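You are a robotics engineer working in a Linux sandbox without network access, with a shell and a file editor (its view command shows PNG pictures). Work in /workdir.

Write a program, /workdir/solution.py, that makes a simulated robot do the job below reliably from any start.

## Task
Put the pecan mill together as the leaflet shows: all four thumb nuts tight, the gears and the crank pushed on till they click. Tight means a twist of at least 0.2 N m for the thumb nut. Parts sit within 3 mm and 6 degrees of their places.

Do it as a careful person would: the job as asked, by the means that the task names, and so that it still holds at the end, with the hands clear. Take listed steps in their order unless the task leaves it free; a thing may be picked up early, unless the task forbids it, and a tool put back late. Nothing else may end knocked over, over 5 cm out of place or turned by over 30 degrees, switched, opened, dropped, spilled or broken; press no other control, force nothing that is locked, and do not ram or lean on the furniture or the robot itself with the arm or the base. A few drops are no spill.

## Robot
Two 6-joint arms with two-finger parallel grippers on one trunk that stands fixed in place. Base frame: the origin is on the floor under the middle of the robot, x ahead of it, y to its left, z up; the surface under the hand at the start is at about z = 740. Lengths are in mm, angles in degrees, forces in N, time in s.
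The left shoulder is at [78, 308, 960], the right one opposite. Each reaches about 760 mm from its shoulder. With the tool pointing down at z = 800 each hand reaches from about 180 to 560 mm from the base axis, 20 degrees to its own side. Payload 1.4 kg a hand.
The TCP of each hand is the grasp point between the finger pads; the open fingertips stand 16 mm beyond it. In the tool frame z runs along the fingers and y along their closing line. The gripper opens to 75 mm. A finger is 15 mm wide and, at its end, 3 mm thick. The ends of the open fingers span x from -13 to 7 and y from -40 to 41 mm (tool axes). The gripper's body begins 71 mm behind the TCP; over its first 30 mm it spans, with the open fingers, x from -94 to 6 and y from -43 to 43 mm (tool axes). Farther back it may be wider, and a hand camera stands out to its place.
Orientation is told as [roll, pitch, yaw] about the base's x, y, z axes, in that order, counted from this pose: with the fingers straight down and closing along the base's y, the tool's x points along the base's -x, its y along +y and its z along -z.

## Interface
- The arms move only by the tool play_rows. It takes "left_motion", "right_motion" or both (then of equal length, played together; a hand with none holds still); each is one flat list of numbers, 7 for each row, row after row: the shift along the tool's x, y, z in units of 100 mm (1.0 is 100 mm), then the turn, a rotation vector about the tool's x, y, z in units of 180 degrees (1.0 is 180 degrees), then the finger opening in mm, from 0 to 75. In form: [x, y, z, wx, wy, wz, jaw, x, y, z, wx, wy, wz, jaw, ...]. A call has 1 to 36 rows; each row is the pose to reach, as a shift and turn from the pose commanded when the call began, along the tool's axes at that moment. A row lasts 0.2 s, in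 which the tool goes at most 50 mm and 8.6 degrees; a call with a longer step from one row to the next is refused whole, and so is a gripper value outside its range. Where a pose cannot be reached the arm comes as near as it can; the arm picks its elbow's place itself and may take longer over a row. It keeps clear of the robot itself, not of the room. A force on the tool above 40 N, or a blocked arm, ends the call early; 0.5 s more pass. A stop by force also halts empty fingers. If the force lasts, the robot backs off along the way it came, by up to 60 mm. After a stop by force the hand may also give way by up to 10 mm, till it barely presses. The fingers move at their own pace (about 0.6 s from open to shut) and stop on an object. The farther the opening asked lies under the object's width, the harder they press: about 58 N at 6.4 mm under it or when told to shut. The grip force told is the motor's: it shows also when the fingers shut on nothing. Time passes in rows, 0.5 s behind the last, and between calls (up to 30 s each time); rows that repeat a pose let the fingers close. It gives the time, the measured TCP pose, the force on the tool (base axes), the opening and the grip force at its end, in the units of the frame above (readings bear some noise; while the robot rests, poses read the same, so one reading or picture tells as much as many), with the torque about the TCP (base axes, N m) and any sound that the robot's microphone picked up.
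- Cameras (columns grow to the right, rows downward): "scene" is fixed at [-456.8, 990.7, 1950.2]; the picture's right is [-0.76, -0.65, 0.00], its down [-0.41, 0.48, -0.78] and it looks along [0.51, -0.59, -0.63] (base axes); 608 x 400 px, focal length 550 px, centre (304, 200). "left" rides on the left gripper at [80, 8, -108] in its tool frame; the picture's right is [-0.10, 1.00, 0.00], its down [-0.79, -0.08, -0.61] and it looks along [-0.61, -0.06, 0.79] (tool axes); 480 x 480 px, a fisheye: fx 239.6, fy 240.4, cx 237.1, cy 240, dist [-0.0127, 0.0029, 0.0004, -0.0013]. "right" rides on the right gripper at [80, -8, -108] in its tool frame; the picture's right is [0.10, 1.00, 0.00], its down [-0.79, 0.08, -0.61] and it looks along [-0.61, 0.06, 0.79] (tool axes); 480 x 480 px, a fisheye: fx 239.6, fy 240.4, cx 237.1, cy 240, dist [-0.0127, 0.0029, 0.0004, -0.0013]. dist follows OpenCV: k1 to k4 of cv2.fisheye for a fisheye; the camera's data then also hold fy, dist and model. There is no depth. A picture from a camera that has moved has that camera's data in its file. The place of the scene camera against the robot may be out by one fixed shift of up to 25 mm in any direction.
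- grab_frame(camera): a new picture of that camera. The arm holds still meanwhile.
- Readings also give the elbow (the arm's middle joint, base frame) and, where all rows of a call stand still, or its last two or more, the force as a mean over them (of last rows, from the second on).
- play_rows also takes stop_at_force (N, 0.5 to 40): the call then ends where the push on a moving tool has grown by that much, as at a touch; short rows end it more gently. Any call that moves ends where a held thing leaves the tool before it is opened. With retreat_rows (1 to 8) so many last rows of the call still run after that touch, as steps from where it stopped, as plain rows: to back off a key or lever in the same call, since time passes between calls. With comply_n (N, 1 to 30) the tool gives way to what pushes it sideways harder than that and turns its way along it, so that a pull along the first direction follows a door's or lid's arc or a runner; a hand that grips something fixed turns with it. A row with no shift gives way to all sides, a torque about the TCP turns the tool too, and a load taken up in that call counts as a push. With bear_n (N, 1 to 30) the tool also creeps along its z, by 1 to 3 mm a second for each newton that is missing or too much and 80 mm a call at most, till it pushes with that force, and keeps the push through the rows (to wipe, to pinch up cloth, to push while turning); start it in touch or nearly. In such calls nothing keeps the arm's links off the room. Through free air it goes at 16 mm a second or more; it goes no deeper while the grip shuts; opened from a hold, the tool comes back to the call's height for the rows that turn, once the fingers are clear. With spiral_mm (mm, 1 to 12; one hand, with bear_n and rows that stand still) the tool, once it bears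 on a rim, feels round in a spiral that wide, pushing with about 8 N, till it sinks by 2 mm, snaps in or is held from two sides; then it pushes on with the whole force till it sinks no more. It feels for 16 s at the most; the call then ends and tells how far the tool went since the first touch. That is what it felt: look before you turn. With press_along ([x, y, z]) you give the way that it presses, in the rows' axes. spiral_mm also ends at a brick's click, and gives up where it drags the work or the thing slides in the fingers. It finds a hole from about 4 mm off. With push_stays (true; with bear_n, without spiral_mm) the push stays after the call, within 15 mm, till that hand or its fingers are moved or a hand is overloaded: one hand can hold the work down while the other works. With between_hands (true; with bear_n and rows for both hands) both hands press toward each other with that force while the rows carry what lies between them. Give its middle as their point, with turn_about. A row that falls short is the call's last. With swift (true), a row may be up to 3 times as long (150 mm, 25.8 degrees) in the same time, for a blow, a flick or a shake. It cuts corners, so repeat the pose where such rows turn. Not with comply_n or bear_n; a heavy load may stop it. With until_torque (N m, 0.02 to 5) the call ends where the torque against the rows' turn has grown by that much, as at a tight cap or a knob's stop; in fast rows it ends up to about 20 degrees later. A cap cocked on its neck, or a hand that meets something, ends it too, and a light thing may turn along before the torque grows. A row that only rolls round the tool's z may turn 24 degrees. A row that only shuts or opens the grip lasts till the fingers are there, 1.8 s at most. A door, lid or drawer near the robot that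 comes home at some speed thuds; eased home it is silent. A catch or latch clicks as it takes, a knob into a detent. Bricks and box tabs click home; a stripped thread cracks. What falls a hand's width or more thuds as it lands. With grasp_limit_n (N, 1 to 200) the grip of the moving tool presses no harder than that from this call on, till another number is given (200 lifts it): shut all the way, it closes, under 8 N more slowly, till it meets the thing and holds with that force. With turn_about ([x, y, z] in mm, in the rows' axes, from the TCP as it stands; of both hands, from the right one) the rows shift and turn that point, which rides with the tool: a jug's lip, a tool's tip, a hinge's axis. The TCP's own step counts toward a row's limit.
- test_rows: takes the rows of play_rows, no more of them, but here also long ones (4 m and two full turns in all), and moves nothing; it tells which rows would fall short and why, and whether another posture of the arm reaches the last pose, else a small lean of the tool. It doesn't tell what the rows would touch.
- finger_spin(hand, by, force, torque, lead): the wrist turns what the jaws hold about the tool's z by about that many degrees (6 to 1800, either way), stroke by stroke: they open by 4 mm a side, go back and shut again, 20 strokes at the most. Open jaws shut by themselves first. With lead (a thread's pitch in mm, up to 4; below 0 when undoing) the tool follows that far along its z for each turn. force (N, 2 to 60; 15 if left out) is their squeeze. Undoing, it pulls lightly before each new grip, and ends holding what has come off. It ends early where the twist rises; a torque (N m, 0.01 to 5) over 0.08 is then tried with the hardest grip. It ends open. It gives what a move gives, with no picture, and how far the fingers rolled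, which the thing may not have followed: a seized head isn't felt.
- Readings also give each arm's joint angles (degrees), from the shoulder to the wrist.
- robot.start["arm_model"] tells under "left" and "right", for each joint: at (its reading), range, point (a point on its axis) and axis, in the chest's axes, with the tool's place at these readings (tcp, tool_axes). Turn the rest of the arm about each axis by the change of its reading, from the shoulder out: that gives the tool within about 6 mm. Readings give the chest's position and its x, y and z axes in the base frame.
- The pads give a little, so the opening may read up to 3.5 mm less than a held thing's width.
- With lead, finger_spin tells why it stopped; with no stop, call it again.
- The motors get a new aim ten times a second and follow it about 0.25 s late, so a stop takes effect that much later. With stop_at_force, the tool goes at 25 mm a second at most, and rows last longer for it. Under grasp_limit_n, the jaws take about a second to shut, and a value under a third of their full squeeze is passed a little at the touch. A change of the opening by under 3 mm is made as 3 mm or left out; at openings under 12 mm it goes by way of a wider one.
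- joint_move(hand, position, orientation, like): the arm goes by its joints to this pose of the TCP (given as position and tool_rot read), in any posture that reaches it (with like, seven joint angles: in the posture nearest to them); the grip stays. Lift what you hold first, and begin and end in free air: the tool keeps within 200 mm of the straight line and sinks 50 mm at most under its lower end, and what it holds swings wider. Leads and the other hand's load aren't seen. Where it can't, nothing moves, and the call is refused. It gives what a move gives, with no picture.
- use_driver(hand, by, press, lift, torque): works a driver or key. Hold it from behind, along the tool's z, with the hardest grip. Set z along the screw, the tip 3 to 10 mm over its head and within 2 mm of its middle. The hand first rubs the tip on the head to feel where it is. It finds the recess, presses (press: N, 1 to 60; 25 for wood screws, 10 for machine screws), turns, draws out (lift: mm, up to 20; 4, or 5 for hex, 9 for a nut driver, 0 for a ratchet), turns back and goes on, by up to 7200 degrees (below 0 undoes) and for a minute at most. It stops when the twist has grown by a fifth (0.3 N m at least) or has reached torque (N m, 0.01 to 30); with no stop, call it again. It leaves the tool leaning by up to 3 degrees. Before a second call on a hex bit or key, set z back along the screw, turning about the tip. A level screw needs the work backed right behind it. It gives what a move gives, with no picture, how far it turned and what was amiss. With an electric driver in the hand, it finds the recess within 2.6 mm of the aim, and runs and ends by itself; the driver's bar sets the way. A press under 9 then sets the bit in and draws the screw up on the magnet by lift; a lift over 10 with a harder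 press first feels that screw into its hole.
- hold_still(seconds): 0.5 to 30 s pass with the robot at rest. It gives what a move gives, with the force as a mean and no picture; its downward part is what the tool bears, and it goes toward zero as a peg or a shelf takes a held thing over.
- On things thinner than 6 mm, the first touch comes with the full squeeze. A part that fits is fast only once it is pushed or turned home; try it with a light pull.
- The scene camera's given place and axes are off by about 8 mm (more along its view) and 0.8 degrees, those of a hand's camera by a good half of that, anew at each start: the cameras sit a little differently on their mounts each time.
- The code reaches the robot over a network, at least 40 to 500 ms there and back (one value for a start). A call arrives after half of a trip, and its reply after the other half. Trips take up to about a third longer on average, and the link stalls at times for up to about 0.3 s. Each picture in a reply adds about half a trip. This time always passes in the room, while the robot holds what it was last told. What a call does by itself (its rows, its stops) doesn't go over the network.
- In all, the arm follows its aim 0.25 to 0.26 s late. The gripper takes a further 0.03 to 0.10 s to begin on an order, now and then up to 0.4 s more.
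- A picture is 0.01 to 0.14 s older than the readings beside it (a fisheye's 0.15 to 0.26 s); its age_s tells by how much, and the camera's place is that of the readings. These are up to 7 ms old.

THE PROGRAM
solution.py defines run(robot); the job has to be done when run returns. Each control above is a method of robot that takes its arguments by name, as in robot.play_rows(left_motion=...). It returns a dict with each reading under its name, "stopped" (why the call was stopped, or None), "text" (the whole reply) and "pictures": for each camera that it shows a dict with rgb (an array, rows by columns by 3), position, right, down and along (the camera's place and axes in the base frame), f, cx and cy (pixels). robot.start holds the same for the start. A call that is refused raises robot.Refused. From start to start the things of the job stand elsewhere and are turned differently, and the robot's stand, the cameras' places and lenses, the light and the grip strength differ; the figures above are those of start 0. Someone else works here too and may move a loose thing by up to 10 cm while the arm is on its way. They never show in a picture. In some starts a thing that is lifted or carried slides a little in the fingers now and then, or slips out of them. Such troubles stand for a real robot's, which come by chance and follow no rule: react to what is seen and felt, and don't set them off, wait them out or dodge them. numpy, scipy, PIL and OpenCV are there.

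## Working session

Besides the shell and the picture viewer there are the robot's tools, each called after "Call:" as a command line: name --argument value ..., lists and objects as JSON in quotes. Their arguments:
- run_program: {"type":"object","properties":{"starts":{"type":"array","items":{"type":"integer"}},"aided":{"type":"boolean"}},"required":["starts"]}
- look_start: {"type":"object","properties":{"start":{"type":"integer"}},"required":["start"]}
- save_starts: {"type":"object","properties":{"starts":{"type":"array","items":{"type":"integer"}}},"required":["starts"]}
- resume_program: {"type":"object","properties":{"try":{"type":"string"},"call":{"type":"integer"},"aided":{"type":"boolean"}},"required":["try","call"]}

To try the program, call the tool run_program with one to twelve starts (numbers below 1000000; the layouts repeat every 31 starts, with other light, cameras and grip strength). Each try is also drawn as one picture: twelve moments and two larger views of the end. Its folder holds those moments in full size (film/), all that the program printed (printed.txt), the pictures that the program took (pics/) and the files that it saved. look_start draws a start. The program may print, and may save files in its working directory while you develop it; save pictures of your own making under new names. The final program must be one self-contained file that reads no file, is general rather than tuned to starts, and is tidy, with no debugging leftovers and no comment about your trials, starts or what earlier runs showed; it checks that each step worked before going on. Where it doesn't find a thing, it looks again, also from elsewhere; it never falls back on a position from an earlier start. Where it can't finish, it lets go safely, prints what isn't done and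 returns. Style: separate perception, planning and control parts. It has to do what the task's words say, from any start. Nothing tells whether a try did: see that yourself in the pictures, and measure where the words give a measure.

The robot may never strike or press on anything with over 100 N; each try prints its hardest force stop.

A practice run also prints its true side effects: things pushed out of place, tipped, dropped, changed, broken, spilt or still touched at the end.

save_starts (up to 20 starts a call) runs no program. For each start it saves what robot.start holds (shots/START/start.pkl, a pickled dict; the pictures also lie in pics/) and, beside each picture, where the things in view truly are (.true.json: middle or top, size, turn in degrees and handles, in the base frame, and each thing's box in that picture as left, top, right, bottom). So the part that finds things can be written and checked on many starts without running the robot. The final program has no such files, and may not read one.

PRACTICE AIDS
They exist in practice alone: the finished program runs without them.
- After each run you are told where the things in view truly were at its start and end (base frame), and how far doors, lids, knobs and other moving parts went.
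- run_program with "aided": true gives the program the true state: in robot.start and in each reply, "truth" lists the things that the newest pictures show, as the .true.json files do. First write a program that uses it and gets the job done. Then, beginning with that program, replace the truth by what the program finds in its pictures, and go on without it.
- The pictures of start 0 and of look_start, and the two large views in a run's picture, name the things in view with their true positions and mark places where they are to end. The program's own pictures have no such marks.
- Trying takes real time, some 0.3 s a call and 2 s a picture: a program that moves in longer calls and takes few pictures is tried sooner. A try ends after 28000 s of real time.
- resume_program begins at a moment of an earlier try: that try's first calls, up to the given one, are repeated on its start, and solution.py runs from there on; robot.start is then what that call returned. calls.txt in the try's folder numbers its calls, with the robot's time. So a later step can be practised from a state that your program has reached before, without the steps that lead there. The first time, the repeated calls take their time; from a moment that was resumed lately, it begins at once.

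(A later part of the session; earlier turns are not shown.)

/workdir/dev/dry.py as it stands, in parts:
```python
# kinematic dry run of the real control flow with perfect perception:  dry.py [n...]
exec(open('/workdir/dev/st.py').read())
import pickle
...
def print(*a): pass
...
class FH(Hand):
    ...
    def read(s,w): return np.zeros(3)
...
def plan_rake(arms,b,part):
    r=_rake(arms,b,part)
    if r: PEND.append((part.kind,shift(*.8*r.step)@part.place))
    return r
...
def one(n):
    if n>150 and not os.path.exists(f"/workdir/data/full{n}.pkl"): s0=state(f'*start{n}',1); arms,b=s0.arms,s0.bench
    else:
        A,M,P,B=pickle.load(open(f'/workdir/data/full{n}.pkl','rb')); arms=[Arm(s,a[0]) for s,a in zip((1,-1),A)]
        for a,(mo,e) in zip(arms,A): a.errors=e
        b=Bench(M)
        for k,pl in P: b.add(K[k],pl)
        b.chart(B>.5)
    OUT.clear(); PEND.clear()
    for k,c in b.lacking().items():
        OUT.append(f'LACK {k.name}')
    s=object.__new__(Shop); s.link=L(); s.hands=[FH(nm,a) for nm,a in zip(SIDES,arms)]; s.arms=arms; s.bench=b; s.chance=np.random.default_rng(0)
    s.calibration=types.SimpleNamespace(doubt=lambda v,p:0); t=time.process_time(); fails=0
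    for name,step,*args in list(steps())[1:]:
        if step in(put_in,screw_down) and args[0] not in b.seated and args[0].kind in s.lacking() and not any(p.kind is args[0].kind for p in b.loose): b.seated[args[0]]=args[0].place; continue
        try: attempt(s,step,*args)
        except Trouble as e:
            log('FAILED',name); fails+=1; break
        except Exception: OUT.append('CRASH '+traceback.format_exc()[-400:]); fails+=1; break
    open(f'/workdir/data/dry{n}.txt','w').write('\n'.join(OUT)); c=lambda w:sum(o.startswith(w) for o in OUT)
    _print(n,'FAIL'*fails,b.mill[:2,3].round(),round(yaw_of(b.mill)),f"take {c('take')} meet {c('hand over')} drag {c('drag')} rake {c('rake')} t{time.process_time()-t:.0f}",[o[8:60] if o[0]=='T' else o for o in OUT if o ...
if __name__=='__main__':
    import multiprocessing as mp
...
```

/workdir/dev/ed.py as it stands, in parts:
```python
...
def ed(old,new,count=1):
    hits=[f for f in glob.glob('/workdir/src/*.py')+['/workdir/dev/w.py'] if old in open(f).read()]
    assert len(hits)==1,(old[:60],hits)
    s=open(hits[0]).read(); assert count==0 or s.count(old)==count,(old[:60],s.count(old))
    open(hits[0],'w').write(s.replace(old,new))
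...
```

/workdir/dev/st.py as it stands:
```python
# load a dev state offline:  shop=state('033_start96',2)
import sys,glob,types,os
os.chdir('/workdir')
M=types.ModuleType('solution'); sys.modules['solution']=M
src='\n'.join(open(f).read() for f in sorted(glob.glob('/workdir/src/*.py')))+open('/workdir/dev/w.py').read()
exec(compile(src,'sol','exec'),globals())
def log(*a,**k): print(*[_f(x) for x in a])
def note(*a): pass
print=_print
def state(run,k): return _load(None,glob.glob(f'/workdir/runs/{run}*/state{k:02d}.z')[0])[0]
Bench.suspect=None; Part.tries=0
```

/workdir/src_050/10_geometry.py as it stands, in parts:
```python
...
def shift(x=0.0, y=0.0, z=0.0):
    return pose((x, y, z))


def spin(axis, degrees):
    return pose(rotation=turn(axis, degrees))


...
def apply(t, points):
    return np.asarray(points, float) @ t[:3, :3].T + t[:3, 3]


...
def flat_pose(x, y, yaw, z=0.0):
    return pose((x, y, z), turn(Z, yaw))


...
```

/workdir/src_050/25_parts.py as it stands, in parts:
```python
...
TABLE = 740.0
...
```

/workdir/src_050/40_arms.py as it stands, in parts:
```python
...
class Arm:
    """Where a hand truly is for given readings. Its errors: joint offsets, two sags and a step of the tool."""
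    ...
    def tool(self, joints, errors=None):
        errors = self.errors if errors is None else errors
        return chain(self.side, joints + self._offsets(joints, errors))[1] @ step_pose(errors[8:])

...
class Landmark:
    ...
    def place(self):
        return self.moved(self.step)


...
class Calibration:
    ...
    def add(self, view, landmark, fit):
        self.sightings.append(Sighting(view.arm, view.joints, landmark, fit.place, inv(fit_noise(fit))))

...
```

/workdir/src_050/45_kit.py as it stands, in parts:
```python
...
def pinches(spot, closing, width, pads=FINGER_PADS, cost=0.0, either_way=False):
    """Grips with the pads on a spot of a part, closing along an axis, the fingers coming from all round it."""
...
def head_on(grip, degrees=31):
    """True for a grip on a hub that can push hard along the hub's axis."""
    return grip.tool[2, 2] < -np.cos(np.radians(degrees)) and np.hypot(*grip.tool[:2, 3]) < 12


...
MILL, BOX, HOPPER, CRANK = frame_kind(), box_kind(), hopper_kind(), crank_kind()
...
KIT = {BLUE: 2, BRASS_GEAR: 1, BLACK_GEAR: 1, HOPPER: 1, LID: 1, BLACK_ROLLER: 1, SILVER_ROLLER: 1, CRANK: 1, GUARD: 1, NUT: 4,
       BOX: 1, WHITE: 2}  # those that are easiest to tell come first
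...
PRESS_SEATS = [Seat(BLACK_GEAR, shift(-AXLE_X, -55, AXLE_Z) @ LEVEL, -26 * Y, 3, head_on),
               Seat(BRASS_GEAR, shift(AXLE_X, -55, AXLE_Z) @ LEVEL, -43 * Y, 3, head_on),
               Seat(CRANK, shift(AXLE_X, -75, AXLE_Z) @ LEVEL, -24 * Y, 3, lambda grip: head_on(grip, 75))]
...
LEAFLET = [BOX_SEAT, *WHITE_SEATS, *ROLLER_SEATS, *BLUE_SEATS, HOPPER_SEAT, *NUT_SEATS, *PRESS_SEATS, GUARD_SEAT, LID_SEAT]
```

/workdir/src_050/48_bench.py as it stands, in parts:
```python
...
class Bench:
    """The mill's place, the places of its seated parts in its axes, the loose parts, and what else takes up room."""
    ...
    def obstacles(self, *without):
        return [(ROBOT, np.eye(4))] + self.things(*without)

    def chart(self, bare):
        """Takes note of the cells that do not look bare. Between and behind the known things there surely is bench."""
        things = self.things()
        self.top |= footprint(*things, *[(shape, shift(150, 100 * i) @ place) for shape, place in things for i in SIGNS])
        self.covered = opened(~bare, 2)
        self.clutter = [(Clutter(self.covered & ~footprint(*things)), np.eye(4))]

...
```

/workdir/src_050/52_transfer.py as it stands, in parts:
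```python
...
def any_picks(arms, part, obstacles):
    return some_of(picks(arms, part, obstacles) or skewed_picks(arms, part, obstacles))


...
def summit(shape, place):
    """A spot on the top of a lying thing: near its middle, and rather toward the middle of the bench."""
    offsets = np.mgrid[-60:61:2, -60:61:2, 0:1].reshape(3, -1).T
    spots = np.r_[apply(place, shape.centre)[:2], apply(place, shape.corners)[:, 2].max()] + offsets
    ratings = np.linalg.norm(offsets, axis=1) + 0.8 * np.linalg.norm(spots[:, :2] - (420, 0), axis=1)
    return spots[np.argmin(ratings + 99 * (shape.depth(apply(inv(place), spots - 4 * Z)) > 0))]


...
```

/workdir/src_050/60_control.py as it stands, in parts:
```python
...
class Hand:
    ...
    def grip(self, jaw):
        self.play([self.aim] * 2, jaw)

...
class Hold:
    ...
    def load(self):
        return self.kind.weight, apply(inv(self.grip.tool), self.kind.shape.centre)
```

```bash
cd /workdir; tail -22 data/dry250.txt; ls shots/226/pics; python3 - <<'E'
import json,glob
f=sorted(glob.glob('/workdir/shots/226/pics/*scene*.true.json'))[0]
d=json.load(open(f)); d=d if isinstance(d,list) else d.get('things',d)
for t in d: print({k:v for k,v in t.items() if k not in('box',)})
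E
ls runs/052_start226 runs/052_start226/pics | head -20; ls runs/052_start226/pics | wc -l; cat dev/tailpics.py; sed -n 1,5p runs/052_start226/calls.txt | cut -c1-300
```

```text
take thumb nut [474 -296 740] -1 cost
insert thumb nut
take thumb nut [232 -21 740] 1 cost
insert thumb nut
take thumb nut [212 -176 740] 1 cost
insert thumb nut
take thumb nut [204 -259 740] 1 cost
insert thumb nut
take black gear [227 -334 740] -1 cost
insert black gear
take brass gear [326 -340 740] -1 cost
insert brass gear
rake crank [150 92 751]
rake crank [180 144 751]
take crank [232 174 751] 1 cost
lay crank [314 -47 751]
take crank [314 -47 751] -1 cost
insert crank
take finger guard [290 -458 740] -1 cost
insert finger guard
take hopper lid [468 -442 740] -1 cost
insert hopper lid000_left.json
000_left.png
000_left.true.json
000_right.json
000_right.png
000_right.true.json
000_scene.json
000_scene.png
000_scene.true.json
{'name': 'mill frame', 'centre': [534.0, 10.0, 824.0], 'size': [202.0, 142.0, 169.0], 'yaw': -1.0, 'tilt': 0, 'foot_top_z': [740.0, 909.0]}
{'name': 'catch box', 'centre': [417.0, 168.0, 762.0], 'size': [71.0, 116.0, 44.0], 'yaw': 94.0, 'tilt': 0, 'foot_top_z': [740.0, 784.0]}
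{'name': 'white bearing', 'centre': [530.0, 144.0, 752.0], 'size': [78.0, 10.0, 25.0], 'yaw': 87.0, 'tilt': 0, 'foot_top_z': [740.0, 765.0]}
{'name': 'blue bearing', 'centre': [551.0, 428.0, 757.0], 'size': [78.0, 10.0, 34.0], 'yaw': -46.0, 'tilt': 0, 'foot_top_z': [740.0, 775.0]}
{'name': 'white bearing', 'centre': [394.0, 66.0, 752.0], 'size': [78.0, 10.0, 25.0], 'yaw': -95.0, 'tilt': 0, 'foot_top_z': [740.0, 765.0]}
{'name': 'blue bearing', 'centre': [465.0, 453.0, 757.0], 'size': [78.0, 10.0, 34.0], 'yaw': 28.0, 'tilt': 0, 'foot_top_z': [740.0, 775.0]}
{'name': 'black roller', 'centre': [684.0, 270.0, 769.0], 'size': [36.0, 36.0, 126.0], 'yaw': -83.0, 'tilt': 90, 'foot_top_z': [748.0, 789.0]}
{'name': 'silver roller', 'centre': [684.0, 201.0, 769.0], 'size': [36.0, 36.0, 143.0], 'yaw': -83.0, 'tilt': 90, 'foot_top_z': [748.0, 789.0]}
{'name': 'hopper', 'centre': [594.0, -173.0, 770.0], 'size': [176.0, 106.0, 60.0], 'yaw': -90.0, 'tilt': 0, 'foot_top_z': [740.0, 800.0]}
{'name': 'finger guard', 'centre': [446.0, -385.0, 762.0], 'size': [50.0, 50.0, 45.0], 'yaw': -40.0, 'tilt': 0, 'foot_top_z': [740.0, 785.0]}
{'name': 'hopper lid', 'centre': [447.0, -152.0, 758.0], 'size': [82.0, 82.0, 36.0], 'yaw': -122.0, 'tilt': 0, 'foot_top_z': [740.0, 776.0]}
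{'name': 'black gear', 'centre': [456.0, -270.0, 750.0], 'size': [39.0, 39.0, 20.0], 'yaw': -40.0, 'tilt': 0, 'foot_top_z': [740.0, 760.0]}
{'name': 'brass gear', 'centre': [317.0, 17.0, 750.0], 'size': [39.0, 39.0, 20.0], 'yaw': 171.0, 'tilt': 0, 'foot_top_z': [740.0, 760.0]}
{'name': 'crank', 'centre': [564.0, -458.0, 751.0], 'size': [22.0, 79.0, 46.0], 'yaw': 25.0, 'tilt': 85, 'foot_top_z': [736.0, 767.0]}
{'name': 'thumb nut', 'centre': [686.0, 124.0, 748.0], 'size': [27.0, 27.0, 17.0], 'yaw': -95.0, 'tilt': 0, 'foot_top_z': [740.0, 757.0]}
{'name': 'thumb nut', 'centre': [388.0, -31.0, 748.0], 'size': [27.0, 27.0, 17.0], 'yaw': 143.0, 'tilt': 0, 'foot_top_z': [740.0, 757.0]}
runs/052_start226:
calls.txt
film
film.png
pics
printed.txt
solution.py

runs/052_start226/pics:
000_left.json
000_left.png
000_right.json
000_right.png
000_scene.json
000_scene.png
003_left.json
003_left.png
007_right.json
007_right.png
009_left.json
512
# tailpics.py run first count cols [step]: montage of a clean run's pictures (negative first counts from the end)
import sys,glob,re,cv2,numpy as np
r=glob.glob(f'/workdir/runs/{sys.argv[1]}*')[0]; a,n,c=map(int,sys.argv[2:5]); st=int(sys.argv[5]) if len(sys.argv)>5 else 1
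ps=sorted(glob.glob(r+'/pics/*.png'),key=lambda f:int(re.match(r'\d+',f.split('/')[-1]).group())); print(len(ps))
ims=[]
for p in ps[a:][::st][:n]:
    im=cv2.resize(cv2.imread(p)[30:400,55:425],(1900//c,)*2,interpolation=cv2.INTER_AREA)
    cv2.putText(im,f'{ps.index(p)} '+p.split('/')[-1][:-4],(5,20),0,0.6,(0,255,255),2); ims.append(im)
while len(ims)%c: ims.append(ims[0]*0)
cv2.imwrite('/workdir/v/t.jpg',np.vstack([np.hstack(ims[k:k+c]) for k in range(0,len(ims),c)]))
1 0.8 s joint_move
2 3.1 s play_rows
3 3.3 s grab_frame
4 4.3 s joint_move
5 7.6 s play_rows
```

```bash
cd /workdir; python3 dev/tailpics.py 052_start226 25 64 8; cp v/t.jpg v/t1.jpg; python3 dev/tailpics.py 052_start250 25 48 8
```

```text
256
239
```

View /workdir/v/t1.jpg

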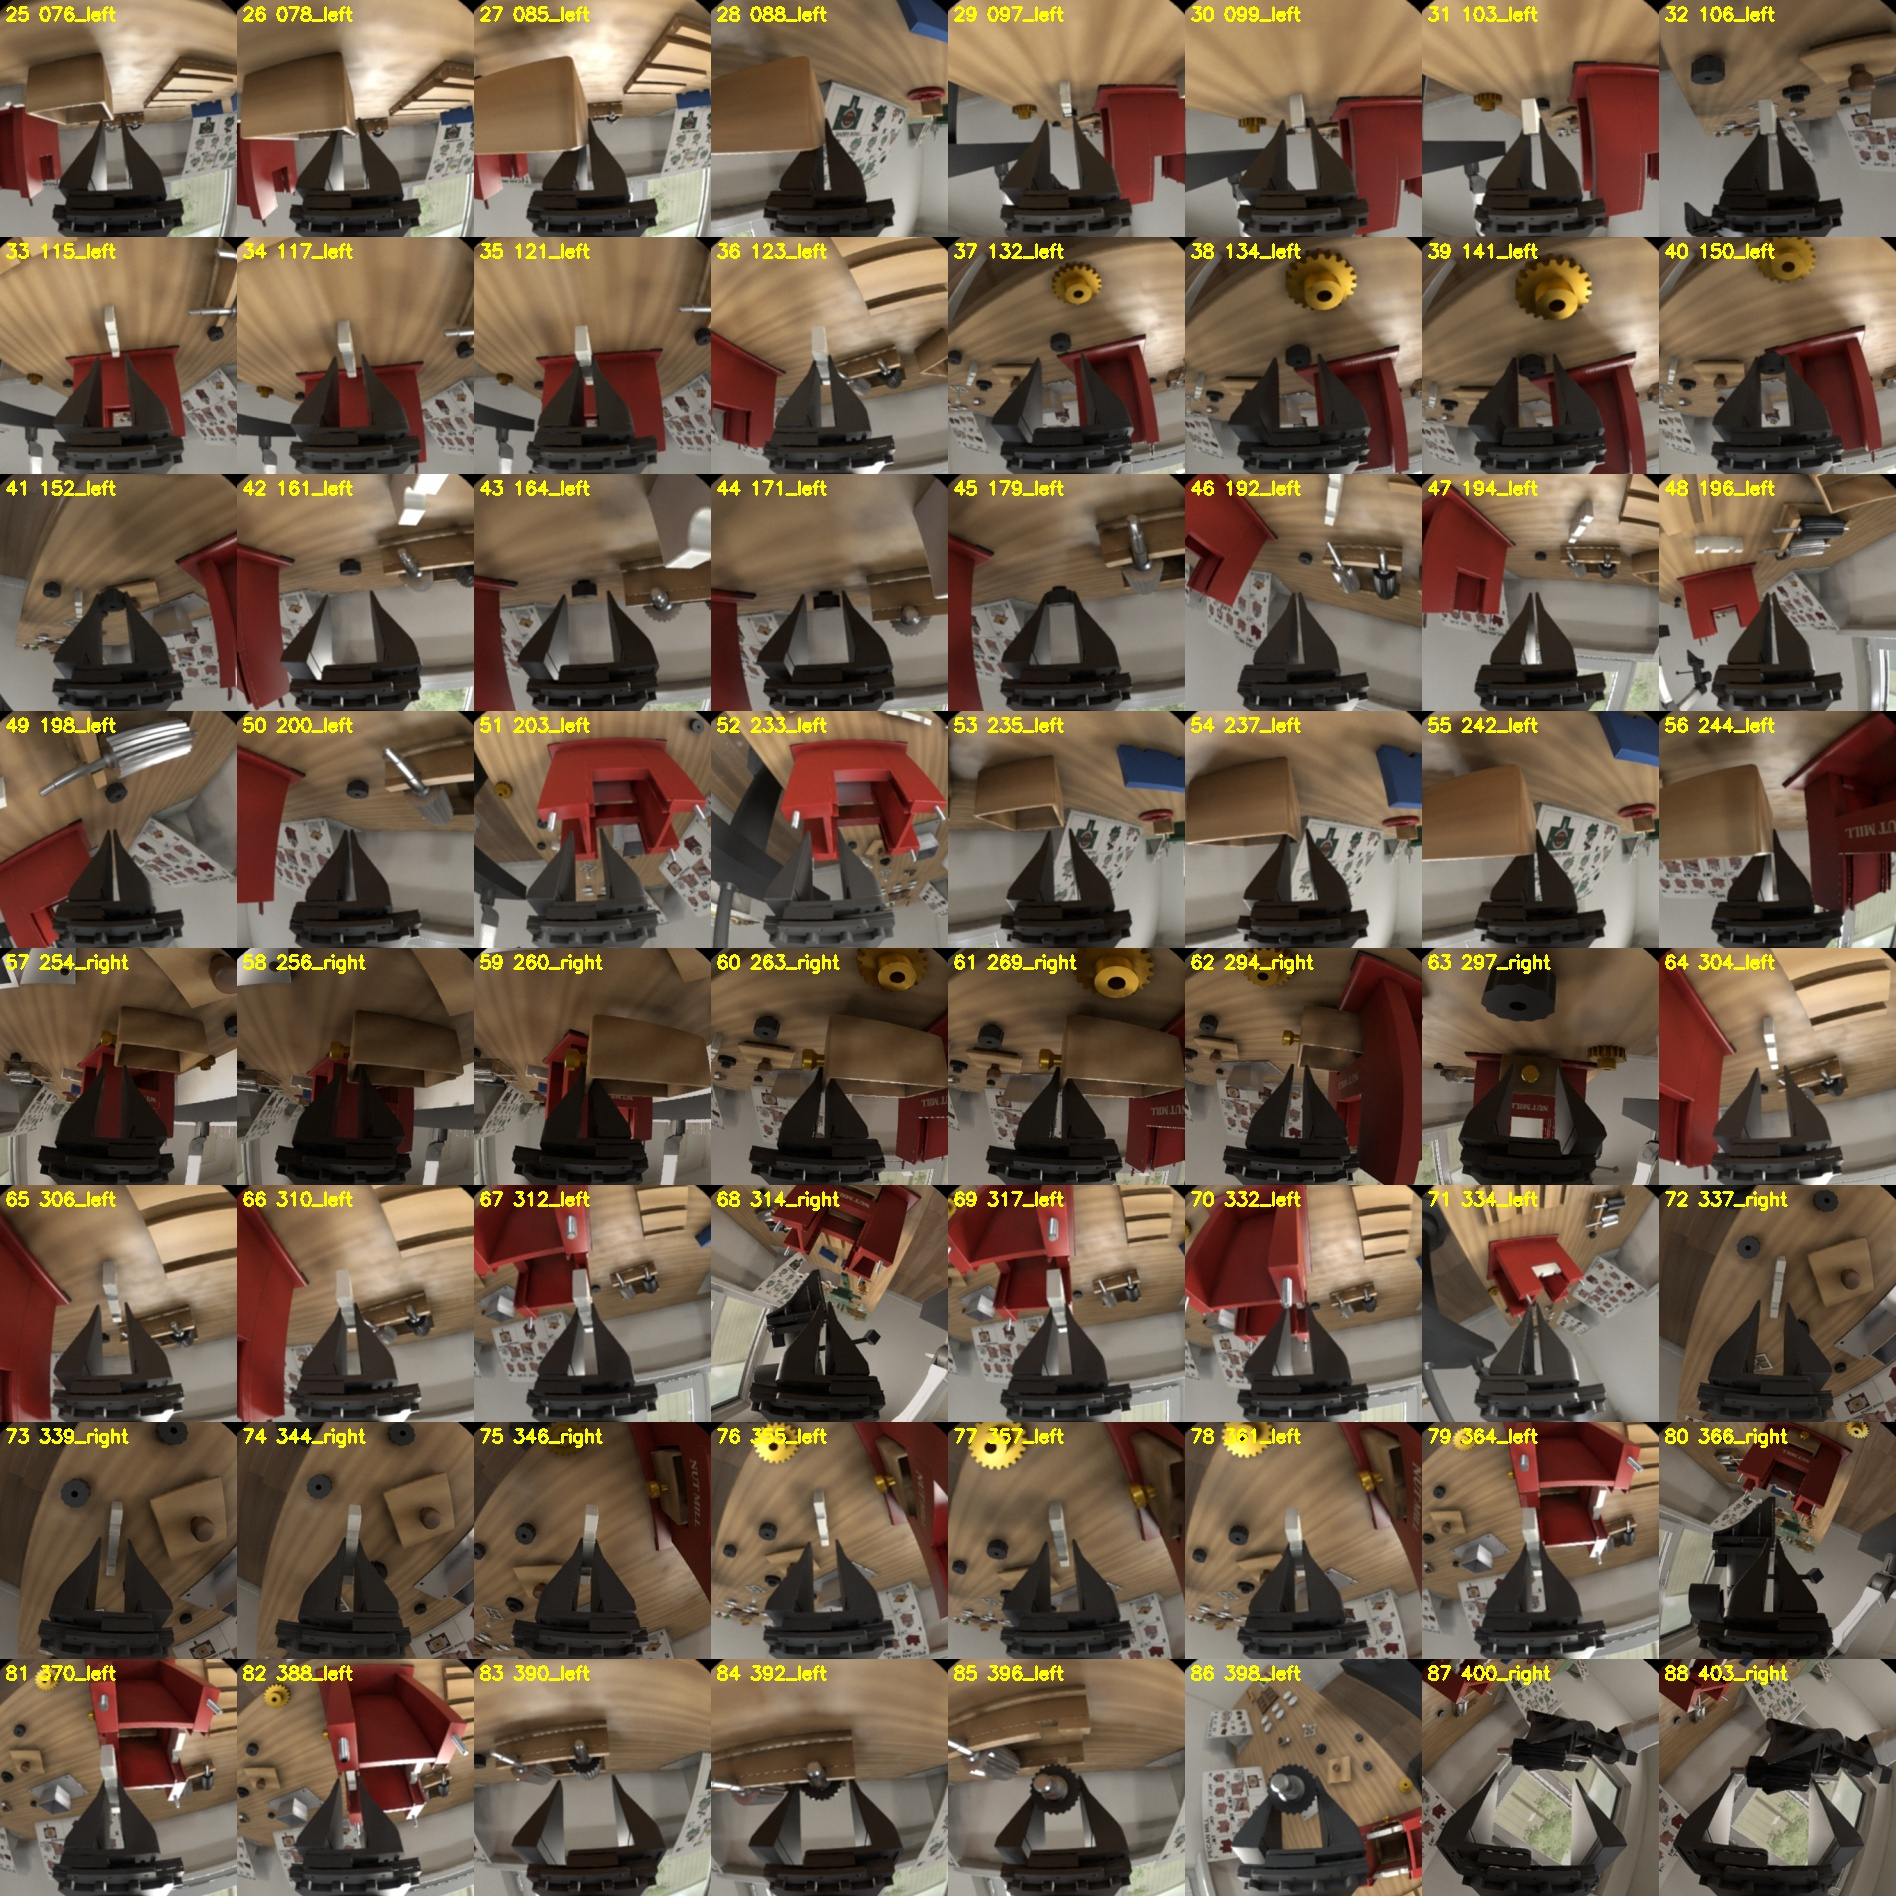

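```bash
cd /workdir; python3 dev/tailpics.py 052_start250 172 40 8; grep -n "crank" -i src/45_kit.py src/25_parts.py | cut -c1-220; sed -n '/^CRANK/,/^$/p' src/45_kit.py
```

```text
239
src/45_kit.py:73:def roller_kind(name, paint, crank_end):
src/45_kit.py:75:    return Kind(name, roller_pieces(paint, crank_end), [spin(Y, a) for a in range(0, 360, 6)],
src/45_kit.py:122:def crank_kind():
src/45_kit.py:127:    return Kind("crank", crank_pieces(), SPINS[:1], rests, grips, 0.76, 0.8, margin=1.5)
src/45_kit.py:157:MILL, BOX, HOPPER, CRANK = frame_kind(), box_kind(), hopper_kind(), crank_kind()
src/45_kit.py:163:KIT = {BLUE: 2, BRASS_GEAR: 1, BLACK_GEAR: 1, HOPPER: 1, LID: 1, BLACK_ROLLER: 1, SILVER_ROLLER: 1, CRANK: 1, GUARD: 1, NUT: 4,
src/45_kit.py:165:PLAY = {BOX: 8.0, WHITE: 7.0, BLUE: 7.0, HOPPER: 6.0, NUT: 4.5, BLACK_GEAR: 9.0, BRASS_GEAR: 9.0, CRANK: 9.0}  # mm short, yet in
src/45_kit.py:178:        self.stops = shift(*short * self.out) @ place @ (SPINS if kind is CRANK else kind.turns)
src/45_kit.py:191:               Seat(CRANK, shift(AXLE_X, -75, AXLE_Z) @ LEVEL, -24 * Y, 3, lambda grip: head_on(grip, 75))]
src/25_parts.py:41:def roller_pieces(paint, crank_end):
src/25_parts.py:43:             barrel(3.9, (55, 73), rims=(False, not crank_end))] + [barrel(2.9, (73, 90), rims=(False, True))] * crank_end
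src/25_parts.py:85:def crank_pieces():
```

View /workdir/v/t.jpg

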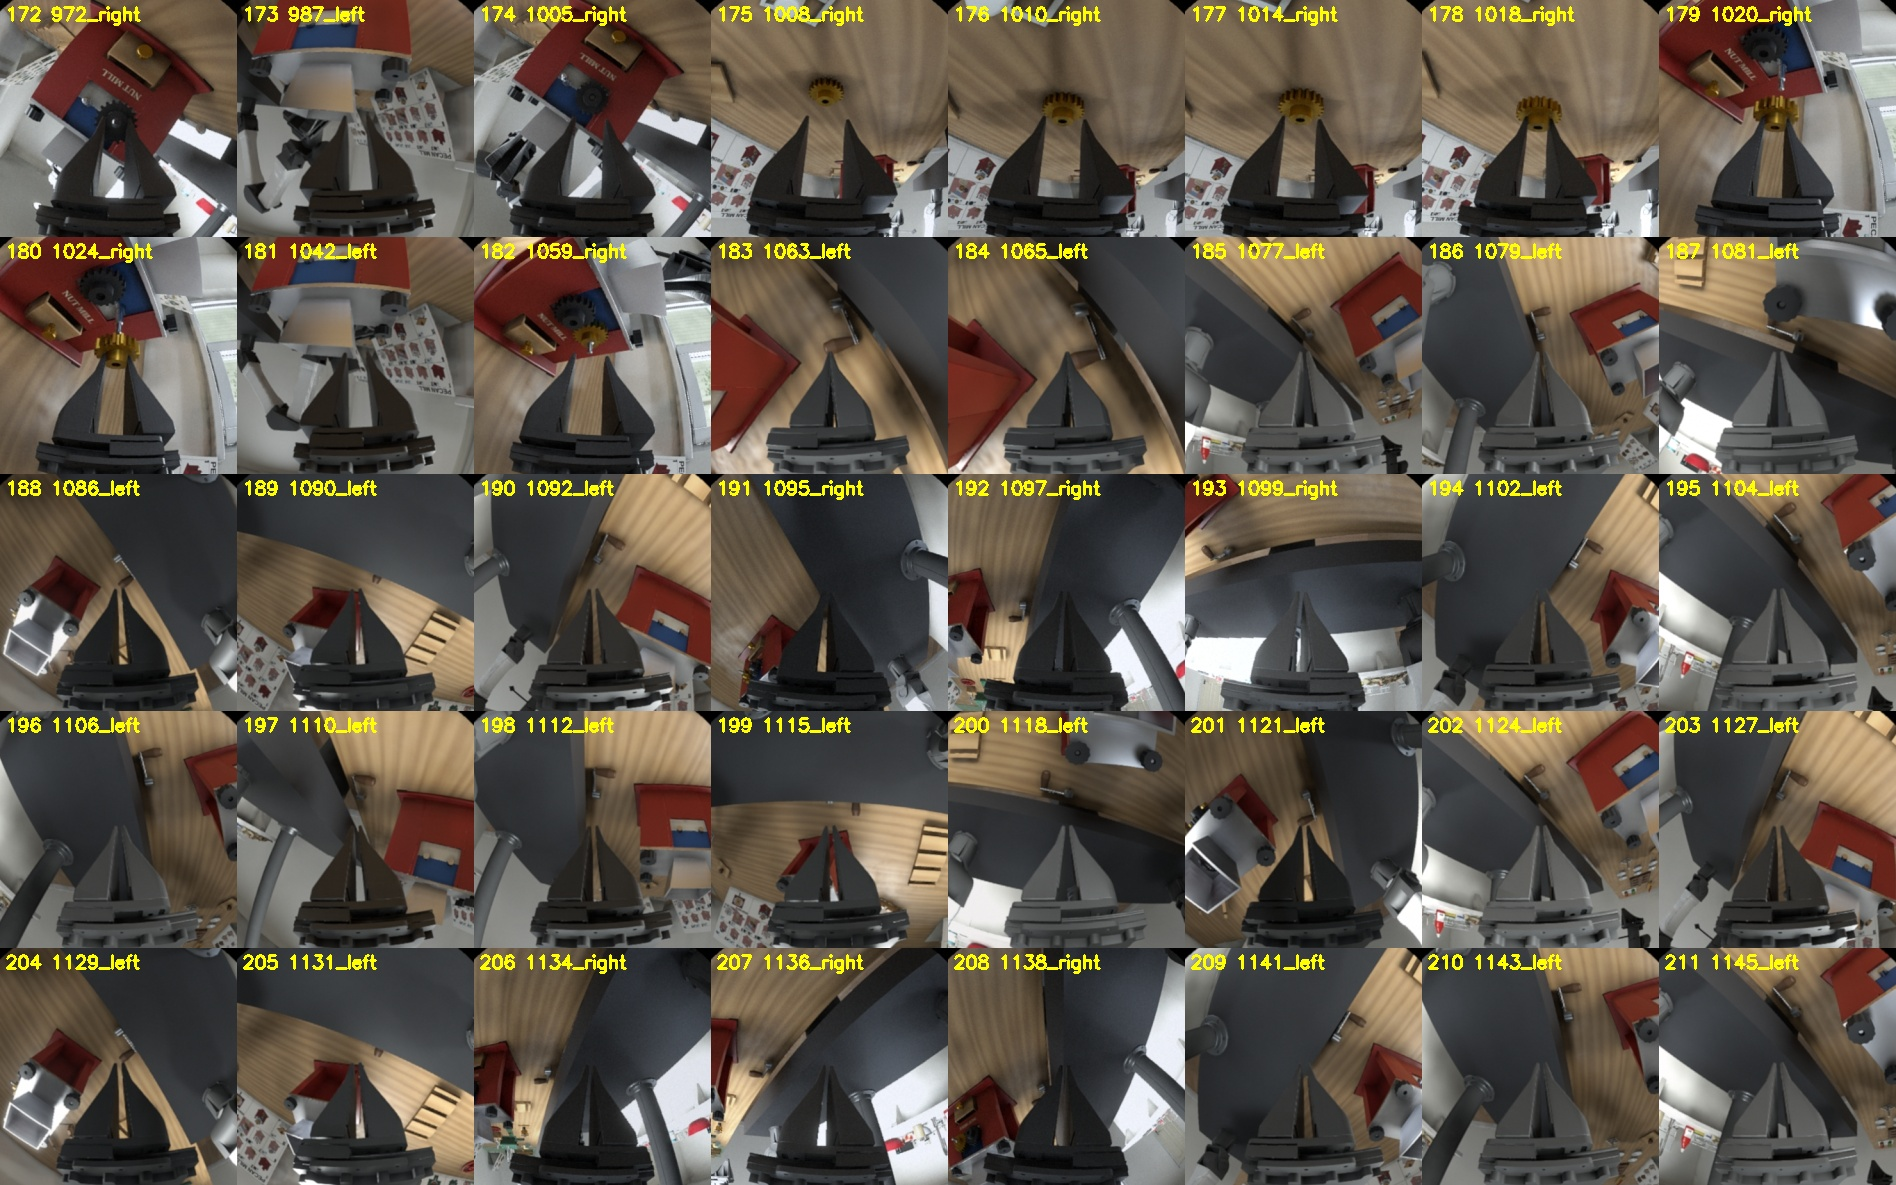

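```bash
cd /workdir; export OMP_NUM_THREADS=1; sed -n 118,128p src/45_kit.py; sed -n 85,92p src/25_parts.py; cat > dev/q250.py <<'E'
exec(open('/workdir/dev/st.py').read())
import pickle
K={k.name:k for k in KIT}
def load(n):
    A,M,P,B=pickle.load(open(f'/workdir/data/full{n}.pkl','rb')); arms=[Arm(s,a[0]) for s,a in zip((1,-1),A)]
    for a,(mo,e) in zip(arms,A): a.errors=e
    b=Bench(M)
    for k,pl in P: b.add(K[k],pl)
    b.chart(B>.5); return arms,b
if __name__=='__main__':
    arms,b=load(250); c=next(p for p in b.loose if p.kind is CRANK); c0=c.place
    print(c0.round(2), apply(c0,CRANK.shape.centre), summit(CRANK.shape,c0))
    b.loose=[c]; M0=b.mill
    for dyaw in (0,16):
        ctr=apply(c0,CRANK.shape.centre); c.place=shift(*ctr+np.r_[4,10,0]*(dyaw>0))@spin(Z,dyaw)@shift(*-ctr)@c0
        for name,m,seated in (('none',flat_pose(900,0,0,TABLE),0),('start',M0,0),('goal',flat_pose(359,101,18,TABLE),0),('goal',flat_pose(359,101,18,TABLE),1),('goal-8',flat_pose(351,101,18,TABLE),1)):
            b.mill=m; b.seated={s:s.place for s in LEAFLET[:LEAFLET.index(PRESS_SEATS[2])]} if seated else {}
            t=time.time(); n=len(any_picks(arms,c,b.obstacles(c))); t1=time.time(); r=plan_rake(arms,b,c)
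            print(dyaw,name,seated,'picks',n,'rake',r and (round(r.cost,1),r.arm.side,r.step.round(),r.tool[:3,2].round(2),r.tool[:3,3].round()),round(t1-t,1),round(time.time()-t1,1),flush=True)
E
timeout 250 python3 dev/q250.py
```

```text
    grips += [g for g in pinches((0, 0, 4.5), Y, 42, ((0, 0, 10),), 2) if g.tool[2, 2] > 0.1]
    return Kind(f"{paint} gear", gear_pieces(paint), SPINS, [Rest(shift(), 0)], grips, 0.72, weight, tips=(Y, (0, 18, 17), Z))


def crank_kind():
    rests = [Rest(shift(y=30, z=12.3) @ spin(X, 2.8) @ spin(Y, 85 * i) @ shift(z=-20), 360) for i in SIGNS] + [Rest(shift(y=30), 360)]
    grips = [g._replace(cost=g.cost + 2 + 2 * g.tool[2, 2]) for a in range(0, 180, 45) for z in (13, 15)
             for g in pinches((0, 0, z), turn(Z, a) @ Y, 21, ((0, 0, 10),), (z - 13) / 4, True) if head_on(g, 95)]
    grips += pinches((0, -31, 2.5), Z, 4, ((0, 0, 10),), 1, True)
    return Kind("crank", crank_pieces(), SPINS[:1], rests, grips, 0.76, 0.8, margin=1.5)

def crank_pieces():
    handle = barrel(6.5, (4.5, 29), (0, -59), 10.2, (True, False)), barrel(10.2, (29, 46), (0, -59), 7.8, (False, True))
    return painted("brown", *handle) + painted("grey", barrel(10.6, (0, 16)), box((-6.3, 6.3), (-64, 0), (0.5, 4.5)))


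# A finger's sections, in tool axes: z, its sloping back's x, its straight front's x, its thickness.
FINGER = [(15.5, -6, 5, 2.6), (8, -12.5, 6.5, 2.8), (0, -19.3, 7, 3.9), (-10, -25.7, 7, 5.4), (-20, -32.1, 7, 8.6),
          (-30, -40.6, 7, 13), (-40, -49.3, 7, 17.2), (-50, -61.1, 7, 21.3), (-60, -80, 7, 23.7)]
[[ -0.1  -0.2   1.  150.4]
 [  0.1  -1.   -0.2  92.2]
 [  1.    0.1   0.1 750.5]
 [  0.    0.    0.    1. ]] [180.1 114.7 751.1] [206.1 134.7 762.5]
0 none 0 picks 0 rake (np.float64(3.0), -1, array([ 65., -38.,   0.]), array([-0.7,  0.7, -0.4]), array([211., 130., 770.])) 0.3 1.4
0 start 0 picks 0 rake (np.float64(4.9), 1, array([75.,  0.,  0.]), array([-0.3, -0.6, -0.7]), array([208., 138., 775.])) 0.3 3.6
0 goal 0 picks 0 rake (np.float64(4.2), 1, array([38., 65.,  0.]), array([-0.3, -0.6, -0.7]), array([208., 138., 775.])) 0.3 3.8
0 goal 1 picks 0 rake (np.float64(4.2), 1, array([38., 65.,  0.]), array([-0.3, -0.6, -0.7]), array([208., 138., 775.])) 0.3 4.5
0 goal-8 1 picks 0 rake (np.float64(4.3), 1, array([38., 65.,  0.]), array([-0.3, -0.6, -0.7]), array([208., 138., 775.])) 0.3 4.2
16 none 0 picks 4 rake (np.float64(3.4), -1, array([ 39., -23.,   0.]), array([-0.8,  0.4, -0.5]), array([182.,  99., 772.])) 0.3 1.3
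16 start 0 picks 0 rake None 0.3 1.2
16 goal 0 picks 0 rake None 0.3 1.3
16 goal 1 picks 0 rake None 0.3 1.3
16 goal-8 1 picks 0 rake None 0.3 1.4
```

```bash
cd /workdir; sed -n 1,62p src/45_kit.py; sed -n 166,194p src/45_kit.py; grep -n "bench.fixed\|\.fixed" src/*.py | cut -c1-170; grep -n "CRANK" src/66_fitting.py src/44_sights.py src/43_finder.py | cut -c1-200
```

```text
# ---------------------------------------------------------------- planning: how parts are held and where they go

Grip = namedtuple("Grip", "tool width cost")
Rest = namedtuple("Rest", "place period")  # a part's place over a spot of the bench, and the turn that leaves it alike
SPINS = np.array([spin(Z, a) for a in range(0, 360, 15)])
FINGER_PADS = ((-3, 0, 0), (-1, 0, 8))


def carried(poses, balls):
    """The balls at each of the poses."""
    centres = balls[:, :3] @ poses[..., :3, :3].swapaxes(-1, -2) + poses[..., None, :3, 3]
    return np.concatenate([centres, np.broadcast_to(balls[:, 3:], centres.shape[:-1] + (1,))], axis=-1)


def pinches(spot, closing, width, pads=FINGER_PADS, cost=0.0, either_way=False):
    """Grips with the pads on a spot of a part, closing along an axis, the fingers coming from all round it."""
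    y = unit(closing)
    x = unit(np.cross(y, Z if abs(y[2]) < 0.9 else X))
    base = pose(spot, np.c_[x, y, np.cross(x, y)])
    return [Grip(base @ spin(Z, flip) @ spin(Y, angle) @ shift(*np.negative(pad)), width, cost + pad[2] / 16)
            for flip in ((0, 180) if either_way else (0,)) for angle in range(0, 360, 10) for pad in pads]


class Kind:
    """A kind of part: its shape, the turns that leave it alike, the ways that it can lie, and the grips that it allows."""

    def __init__(self, name, pieces, turns, rests, grips, pass_mark, weight, pitch=2.0, lift=0.3, skew_limit=12, margin=0.3, tips=()):
        self.name, self.shape, self.turns, self.rests = name, Shape(pieces, pitch), np.array(turns), rests
        self.tumbles = [self._tipped(unit(down)) for down in tips]  # the ways that it may lie after a fall
        self.pass_mark, self.weight, self.lift, self.skew_limit = pass_mark, weight, lift, skew_limit
        self.small = self.shape.radius < 30  # too small for a picture to tell its distance and its lean
        skin = Shape(pieces, 7.0).outline(1e4 * unit((1, 2, 3)))[0]
        self.balls = np.c_[skin, np.full(len(skin), 1.5)]
        self.grips = [grip for grip in grips if self._clears(grip, margin)]
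        lying = carried(rests[0].place @ np.array([g.tool for g in self.grips]), hand_balls(40))
        self.handy = (lying[..., 2] - lying[..., 3]).min(axis=1) > 1.5  # the grips that the bench top leaves room for

    def _tipped(self, down):
        place = pose(rotation=Rotation.align_vectors([-Z, X], [down, np.cross(down, (1, 2, 3))], (1e6, 1))[0].as_matrix())
        place = place @ shift(*-self.shape.centre)
        return Rest(shift(z=-apply(place, self.shape.corners)[:, 2].min()) @ place, 360 if any(down[:2]) else self.rests[0].period)

    def _clears(self, grip, margin):
        """True if the open fingers come to a grip without touching the part."""
        ways = (carried(grip.tool @ shift(z=-back), hand_balls(grip.width + 6)) for back in (0, 7, 14, 21, 28, 36))
        return all(np.min(self.shape.depth(balls[:, :3]) - balls[:, 3]) > margin for balls in ways)


@lru_cache(maxsize=None)
def hand_balls(jaw):
    """Balls (x, y, z, radius; tool axes) that fill the fingers, the gripper's body and its camera."""
    balls = []
    sections = np.array(FINGER[::-1])
    for z in (14, 11, 7, 3, -1, -5, -10, -15, -21, -28, -36, -46, -58):
        back, front, thick = [np.interp(z, sections[:, 0], sections[:, k]) for k in (1, 2, 3)]
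        for x in np.linspace(back + thick / 2, front - thick / 2, 5):
            balls += [(x, side * (jaw + thick) / 2, z, thick / 2) for side in SIGNS]
    balls += [(x, y, -82, 17) for x in (-82, -56, -30, -5) for y in (-32, -11, 11, 32)]
    balls += [(-44, 0, z, 38) for z in (-110, -135, -166)] + [(x, 0, -110, 13) for x in (5, 20, 35, 50, 65)]
    return np.array(balls + [(80, y, -108, 22) for y in (-8, 8)])




class Seat:
    """A part's place in the mill's axes, the way that it comes from (up to where it is free), how far short of its
    place it stops before it is screwed or pressed home, the grips that serve, and by how much it must come from above."""

    def __init__(self, kind, place, lead, short=0.0, serves=lambda grip: True, rise=0.0):
        self.kind, self.place, self.out, self.lead = kind, place, unit(lead), np.linalg.norm(lead) - short
        self.hover = (self.lead + 12) * self.out + rise * Z  # where the hand takes aim
        self.serves, self.serving = serves, np.array([serves(grip) for grip in kind.grips])
        self.play = PLAY.get(kind, 3.5)
        self.twist = 9.0 if kind in (BLACK_GEAR, BRASS_GEAR) else 1.5  # degrees, to and fro, where it catches
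        self.stops = shift(*short * self.out) @ place @ (SPINS if kind is CRANK else kind.turns)


BOX_START = Seat(BOX, shift(0, -66, 7.5), -52 * Y, rise=16)
BOX_SEAT = Seat(BOX, shift(0, -22.3, 8), -47 * Y)
BOX_PUSH = Seat(pushed_box_kind(), BOX_SEAT.place, -52 * Y)
WHITE_SEATS = [Seat(WHITE, shift(0, y, SILL), 68 * Z) for y in (SLOT_Y, -SLOT_Y)]
ROLLER_SEATS = [Seat(kind, shift(x, 0, AXLE_Z), 45 * Z) for kind, x in zip(ROLLERS, (-AXLE_X, AXLE_X))]
BLUE_SEATS = [Seat(BLUE, shift(0, y, AXLE_Z), 43 * Z) for y in (SLOT_Y, -SLOT_Y)]
HOPPER_SEAT = Seat(HOPPER, shift(z=TOP), 28 * Z)
NUT_SEATS = [Seat(NUT, shift(x, y, TOP + PLATE + 1), 24 * Z, 7) for x, y in STUDS]
PRESS_SEATS = [Seat(BLACK_GEAR, shift(-AXLE_X, -55, AXLE_Z) @ LEVEL, -26 * Y, 3, head_on),
               Seat(BRASS_GEAR, shift(AXLE_X, -55, AXLE_Z) @ LEVEL, -43 * Y, 3, head_on),
               Seat(CRANK, shift(AXLE_X, -75, AXLE_Z) @ LEVEL, -24 * Y, 3, lambda grip: head_on(grip, 75))]
GUARD_SEAT = Seat(GUARD, shift(z=157), 61 * Z)
LID_SEAT = Seat(LID, shift(z=202), 20 * Z)
LEAFLET = [BOX_SEAT, *WHITE_SEATS, *ROLLER_SEATS, *BLUE_SEATS, HOPPER_SEAT, *NUT_SEATS, *PRESS_SEATS, GUARD_SEAT, LID_SEAT]
src/48_bench.py:69:        self.fixed, self.shunned = [], []  # parts that cannot be moved aside, and places of the mill that have not served
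src/54_millplan.py:103:            if not hit & ({0, 1} | {2 + k for k, part in enumerate(bench.loose) if part in bench.fixed}):
src/66_fitting.py:81:                bench.fixed.append(part)
src/66_fitting.py:82:        if any(part in bench.fixed for part in shove.in_the_way):
src/66_fitting.py:251:        for stop in [seat.place, left] if seat.kind is CRANK else [left]:  # a crank swings down
```

```bash
cd /workdir; export OMP_NUM_THREADS=1; cp -r src src_050b; cat dev/ed.py; python3 - <<'E'
exec(open('/workdir/dev/ed.py').read())
ed("""    grips += pinches((0, -31, 2.5), Z, 4, ((0, 0, 10),), 1, True)
""","""    grips += pinches((0, -31, 2.5), Z, 4, ((0, 0, 10),), 1, True)
    grips += pinches((0, -59, 31), Y, 20, ((0, 0, 8),), 6, True) + pinches((0, -59, 23.2), Z, 45.5, ((0, 0, 10),), 7, True)  # on the handle
""")
ed("lambda grip: head_on(grip, 75))]","lambda grip: head_on(grip, 75) and grip.width == 21)]")
E
grep -n "def head_on" -A3 src/45_kit.py; cat mk.sh; head -5 dev/st.py; ./mk.sh dev >/dev/null 2>&1; cat > dev/q2.py <<'E'
exec(open('/workdir/dev/q250.py').read().split("if __name__=='__main__'")[0])
import collections
print(collections.Counter(g.width for g in CRANK.grips), PRESS_SEATS[2].serving.sum())
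arms,b=load(250); c=next(p for p in b.loose if p.kind is CRANK); c0=c.place
b.loose=[c]; M0=b.mill
for dyaw in (0,16):
    ctr=apply(c0,CRANK.shape.centre); c.place=shift(*ctr+np.r_[4,10,0]*(dyaw>0))@spin(Z,dyaw)@shift(*-ctr)@c0
    for name,m,seated in (('none',flat_pose(900,0,0,TABLE),0),('start',M0,0),('goal',flat_pose(359,101,18,TABLE),0),('goal',flat_pose(359,101,18,TABLE),1)):
        b.mill=m; b.seated={s:s.place for s in LEAFLET[:LEAFLET.index(PRESS_SEATS[2])]} if seated else {}
        P=any_picks(arms,c,b.obstacles(c))
        print(dyaw,name,seated,'picks',len(P),[(round(float(p.cost),1),p.arm.side,p.grip.width,p.jaw,(p.place@p.grip.tool)[:3,2].round(1)) for p in P[:2]],flush=True)
E
python3 dev/q2.py
```

```text
import glob
def ed(old,new,count=1):
    hits=[f for f in glob.glob('/workdir/src/*.py')+['/workdir/dev/w.py'] if old in open(f).read()]
    assert len(hits)==1,(old[:60],hits)
    s=open(hits[0]).read(); assert count==0 or s.count(old)==count,(old[:60],s.count(old))
    open(hits[0],'w').write(s.replace(old,new))
def fn(name,new,indent=''):
    """replace a whole def/class by name"""
    import re
    pat=re.compile(r'^'+indent+r'(def|class) '+name+r'\b.*?(?=^\s*\n(?:\s*\n)*(?:'+(r' {0,%d}'%len(indent))+r')\S|\Z)',re.S|re.M)
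    hits=[f for f in glob.glob('/workdir/src/*.py') if pat.search(open(f).read())]
    assert len(hits)==1,(name,hits)
    s=open(hits[0]).read(); assert len(pat.findall(s))==1,name
    open(hits[0],'w').write(pat.sub(lambda m:new.strip('\n')+'\n' if new.strip() else '',s))
111:def head_on(grip, degrees=31):
112-    """True for a grip on a hub that can push hard along the hub's axis."""
113-    return grip.tool[2, 2] < -np.cos(np.radians(degrees)) and np.hypot(*grip.tool[:2, 3]) < 12
114-
#!/bin/bash
# usage: mk.sh            -> final solution.py (debug lines stripped)
#        mk.sh w 'stmt'   -> dev build with dev/w.py and extra statements
cd /workdir
if [ $# = 0 ]; then (for f in src/*.py; do grep -v '  #D$' $f; echo; echo; done) | python3 -c "import sys;print(sys.stdin.read().rstrip())" > solution.py
else (for f in src/*.py; do cat $f; echo; echo; done; cat dev/$1.py; echo "$2") > solution.py; fi
python3 -m py_compile solution.py
# load a dev state offline:  shop=state('033_start96',2)
import sys,glob,types,os
os.chdir('/workdir')
M=types.ModuleType('solution'); sys.modules['solution']=M
src='\n'.join(open(f).read() for f in sorted(glob.glob('/workdir/src/*.py')))+open('/workdir/dev/w.py').read()
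Counter({21: 231, 45.5: 72, 20: 50, 4: 26}) 194
0 none 0 picks 1 [(11.0, -1, 20, 34, array([-0.7,  0.1, -0.7]))]
0 start 0 picks 0 []
0 goal 0 picks 0 []
0 goal 1 picks 0 []
16 none 0 picks 4 [(4.8, 1, 21, 42.2, array([-0.7,  0.1, -0.7])), (4.9, -1, 21, 42.2, array([-0.7,  0.1, -0.7]))]
16 start 0 picks 0 []
16 goal 0 picks 0 []
16 goal 1 picks 0 []
```

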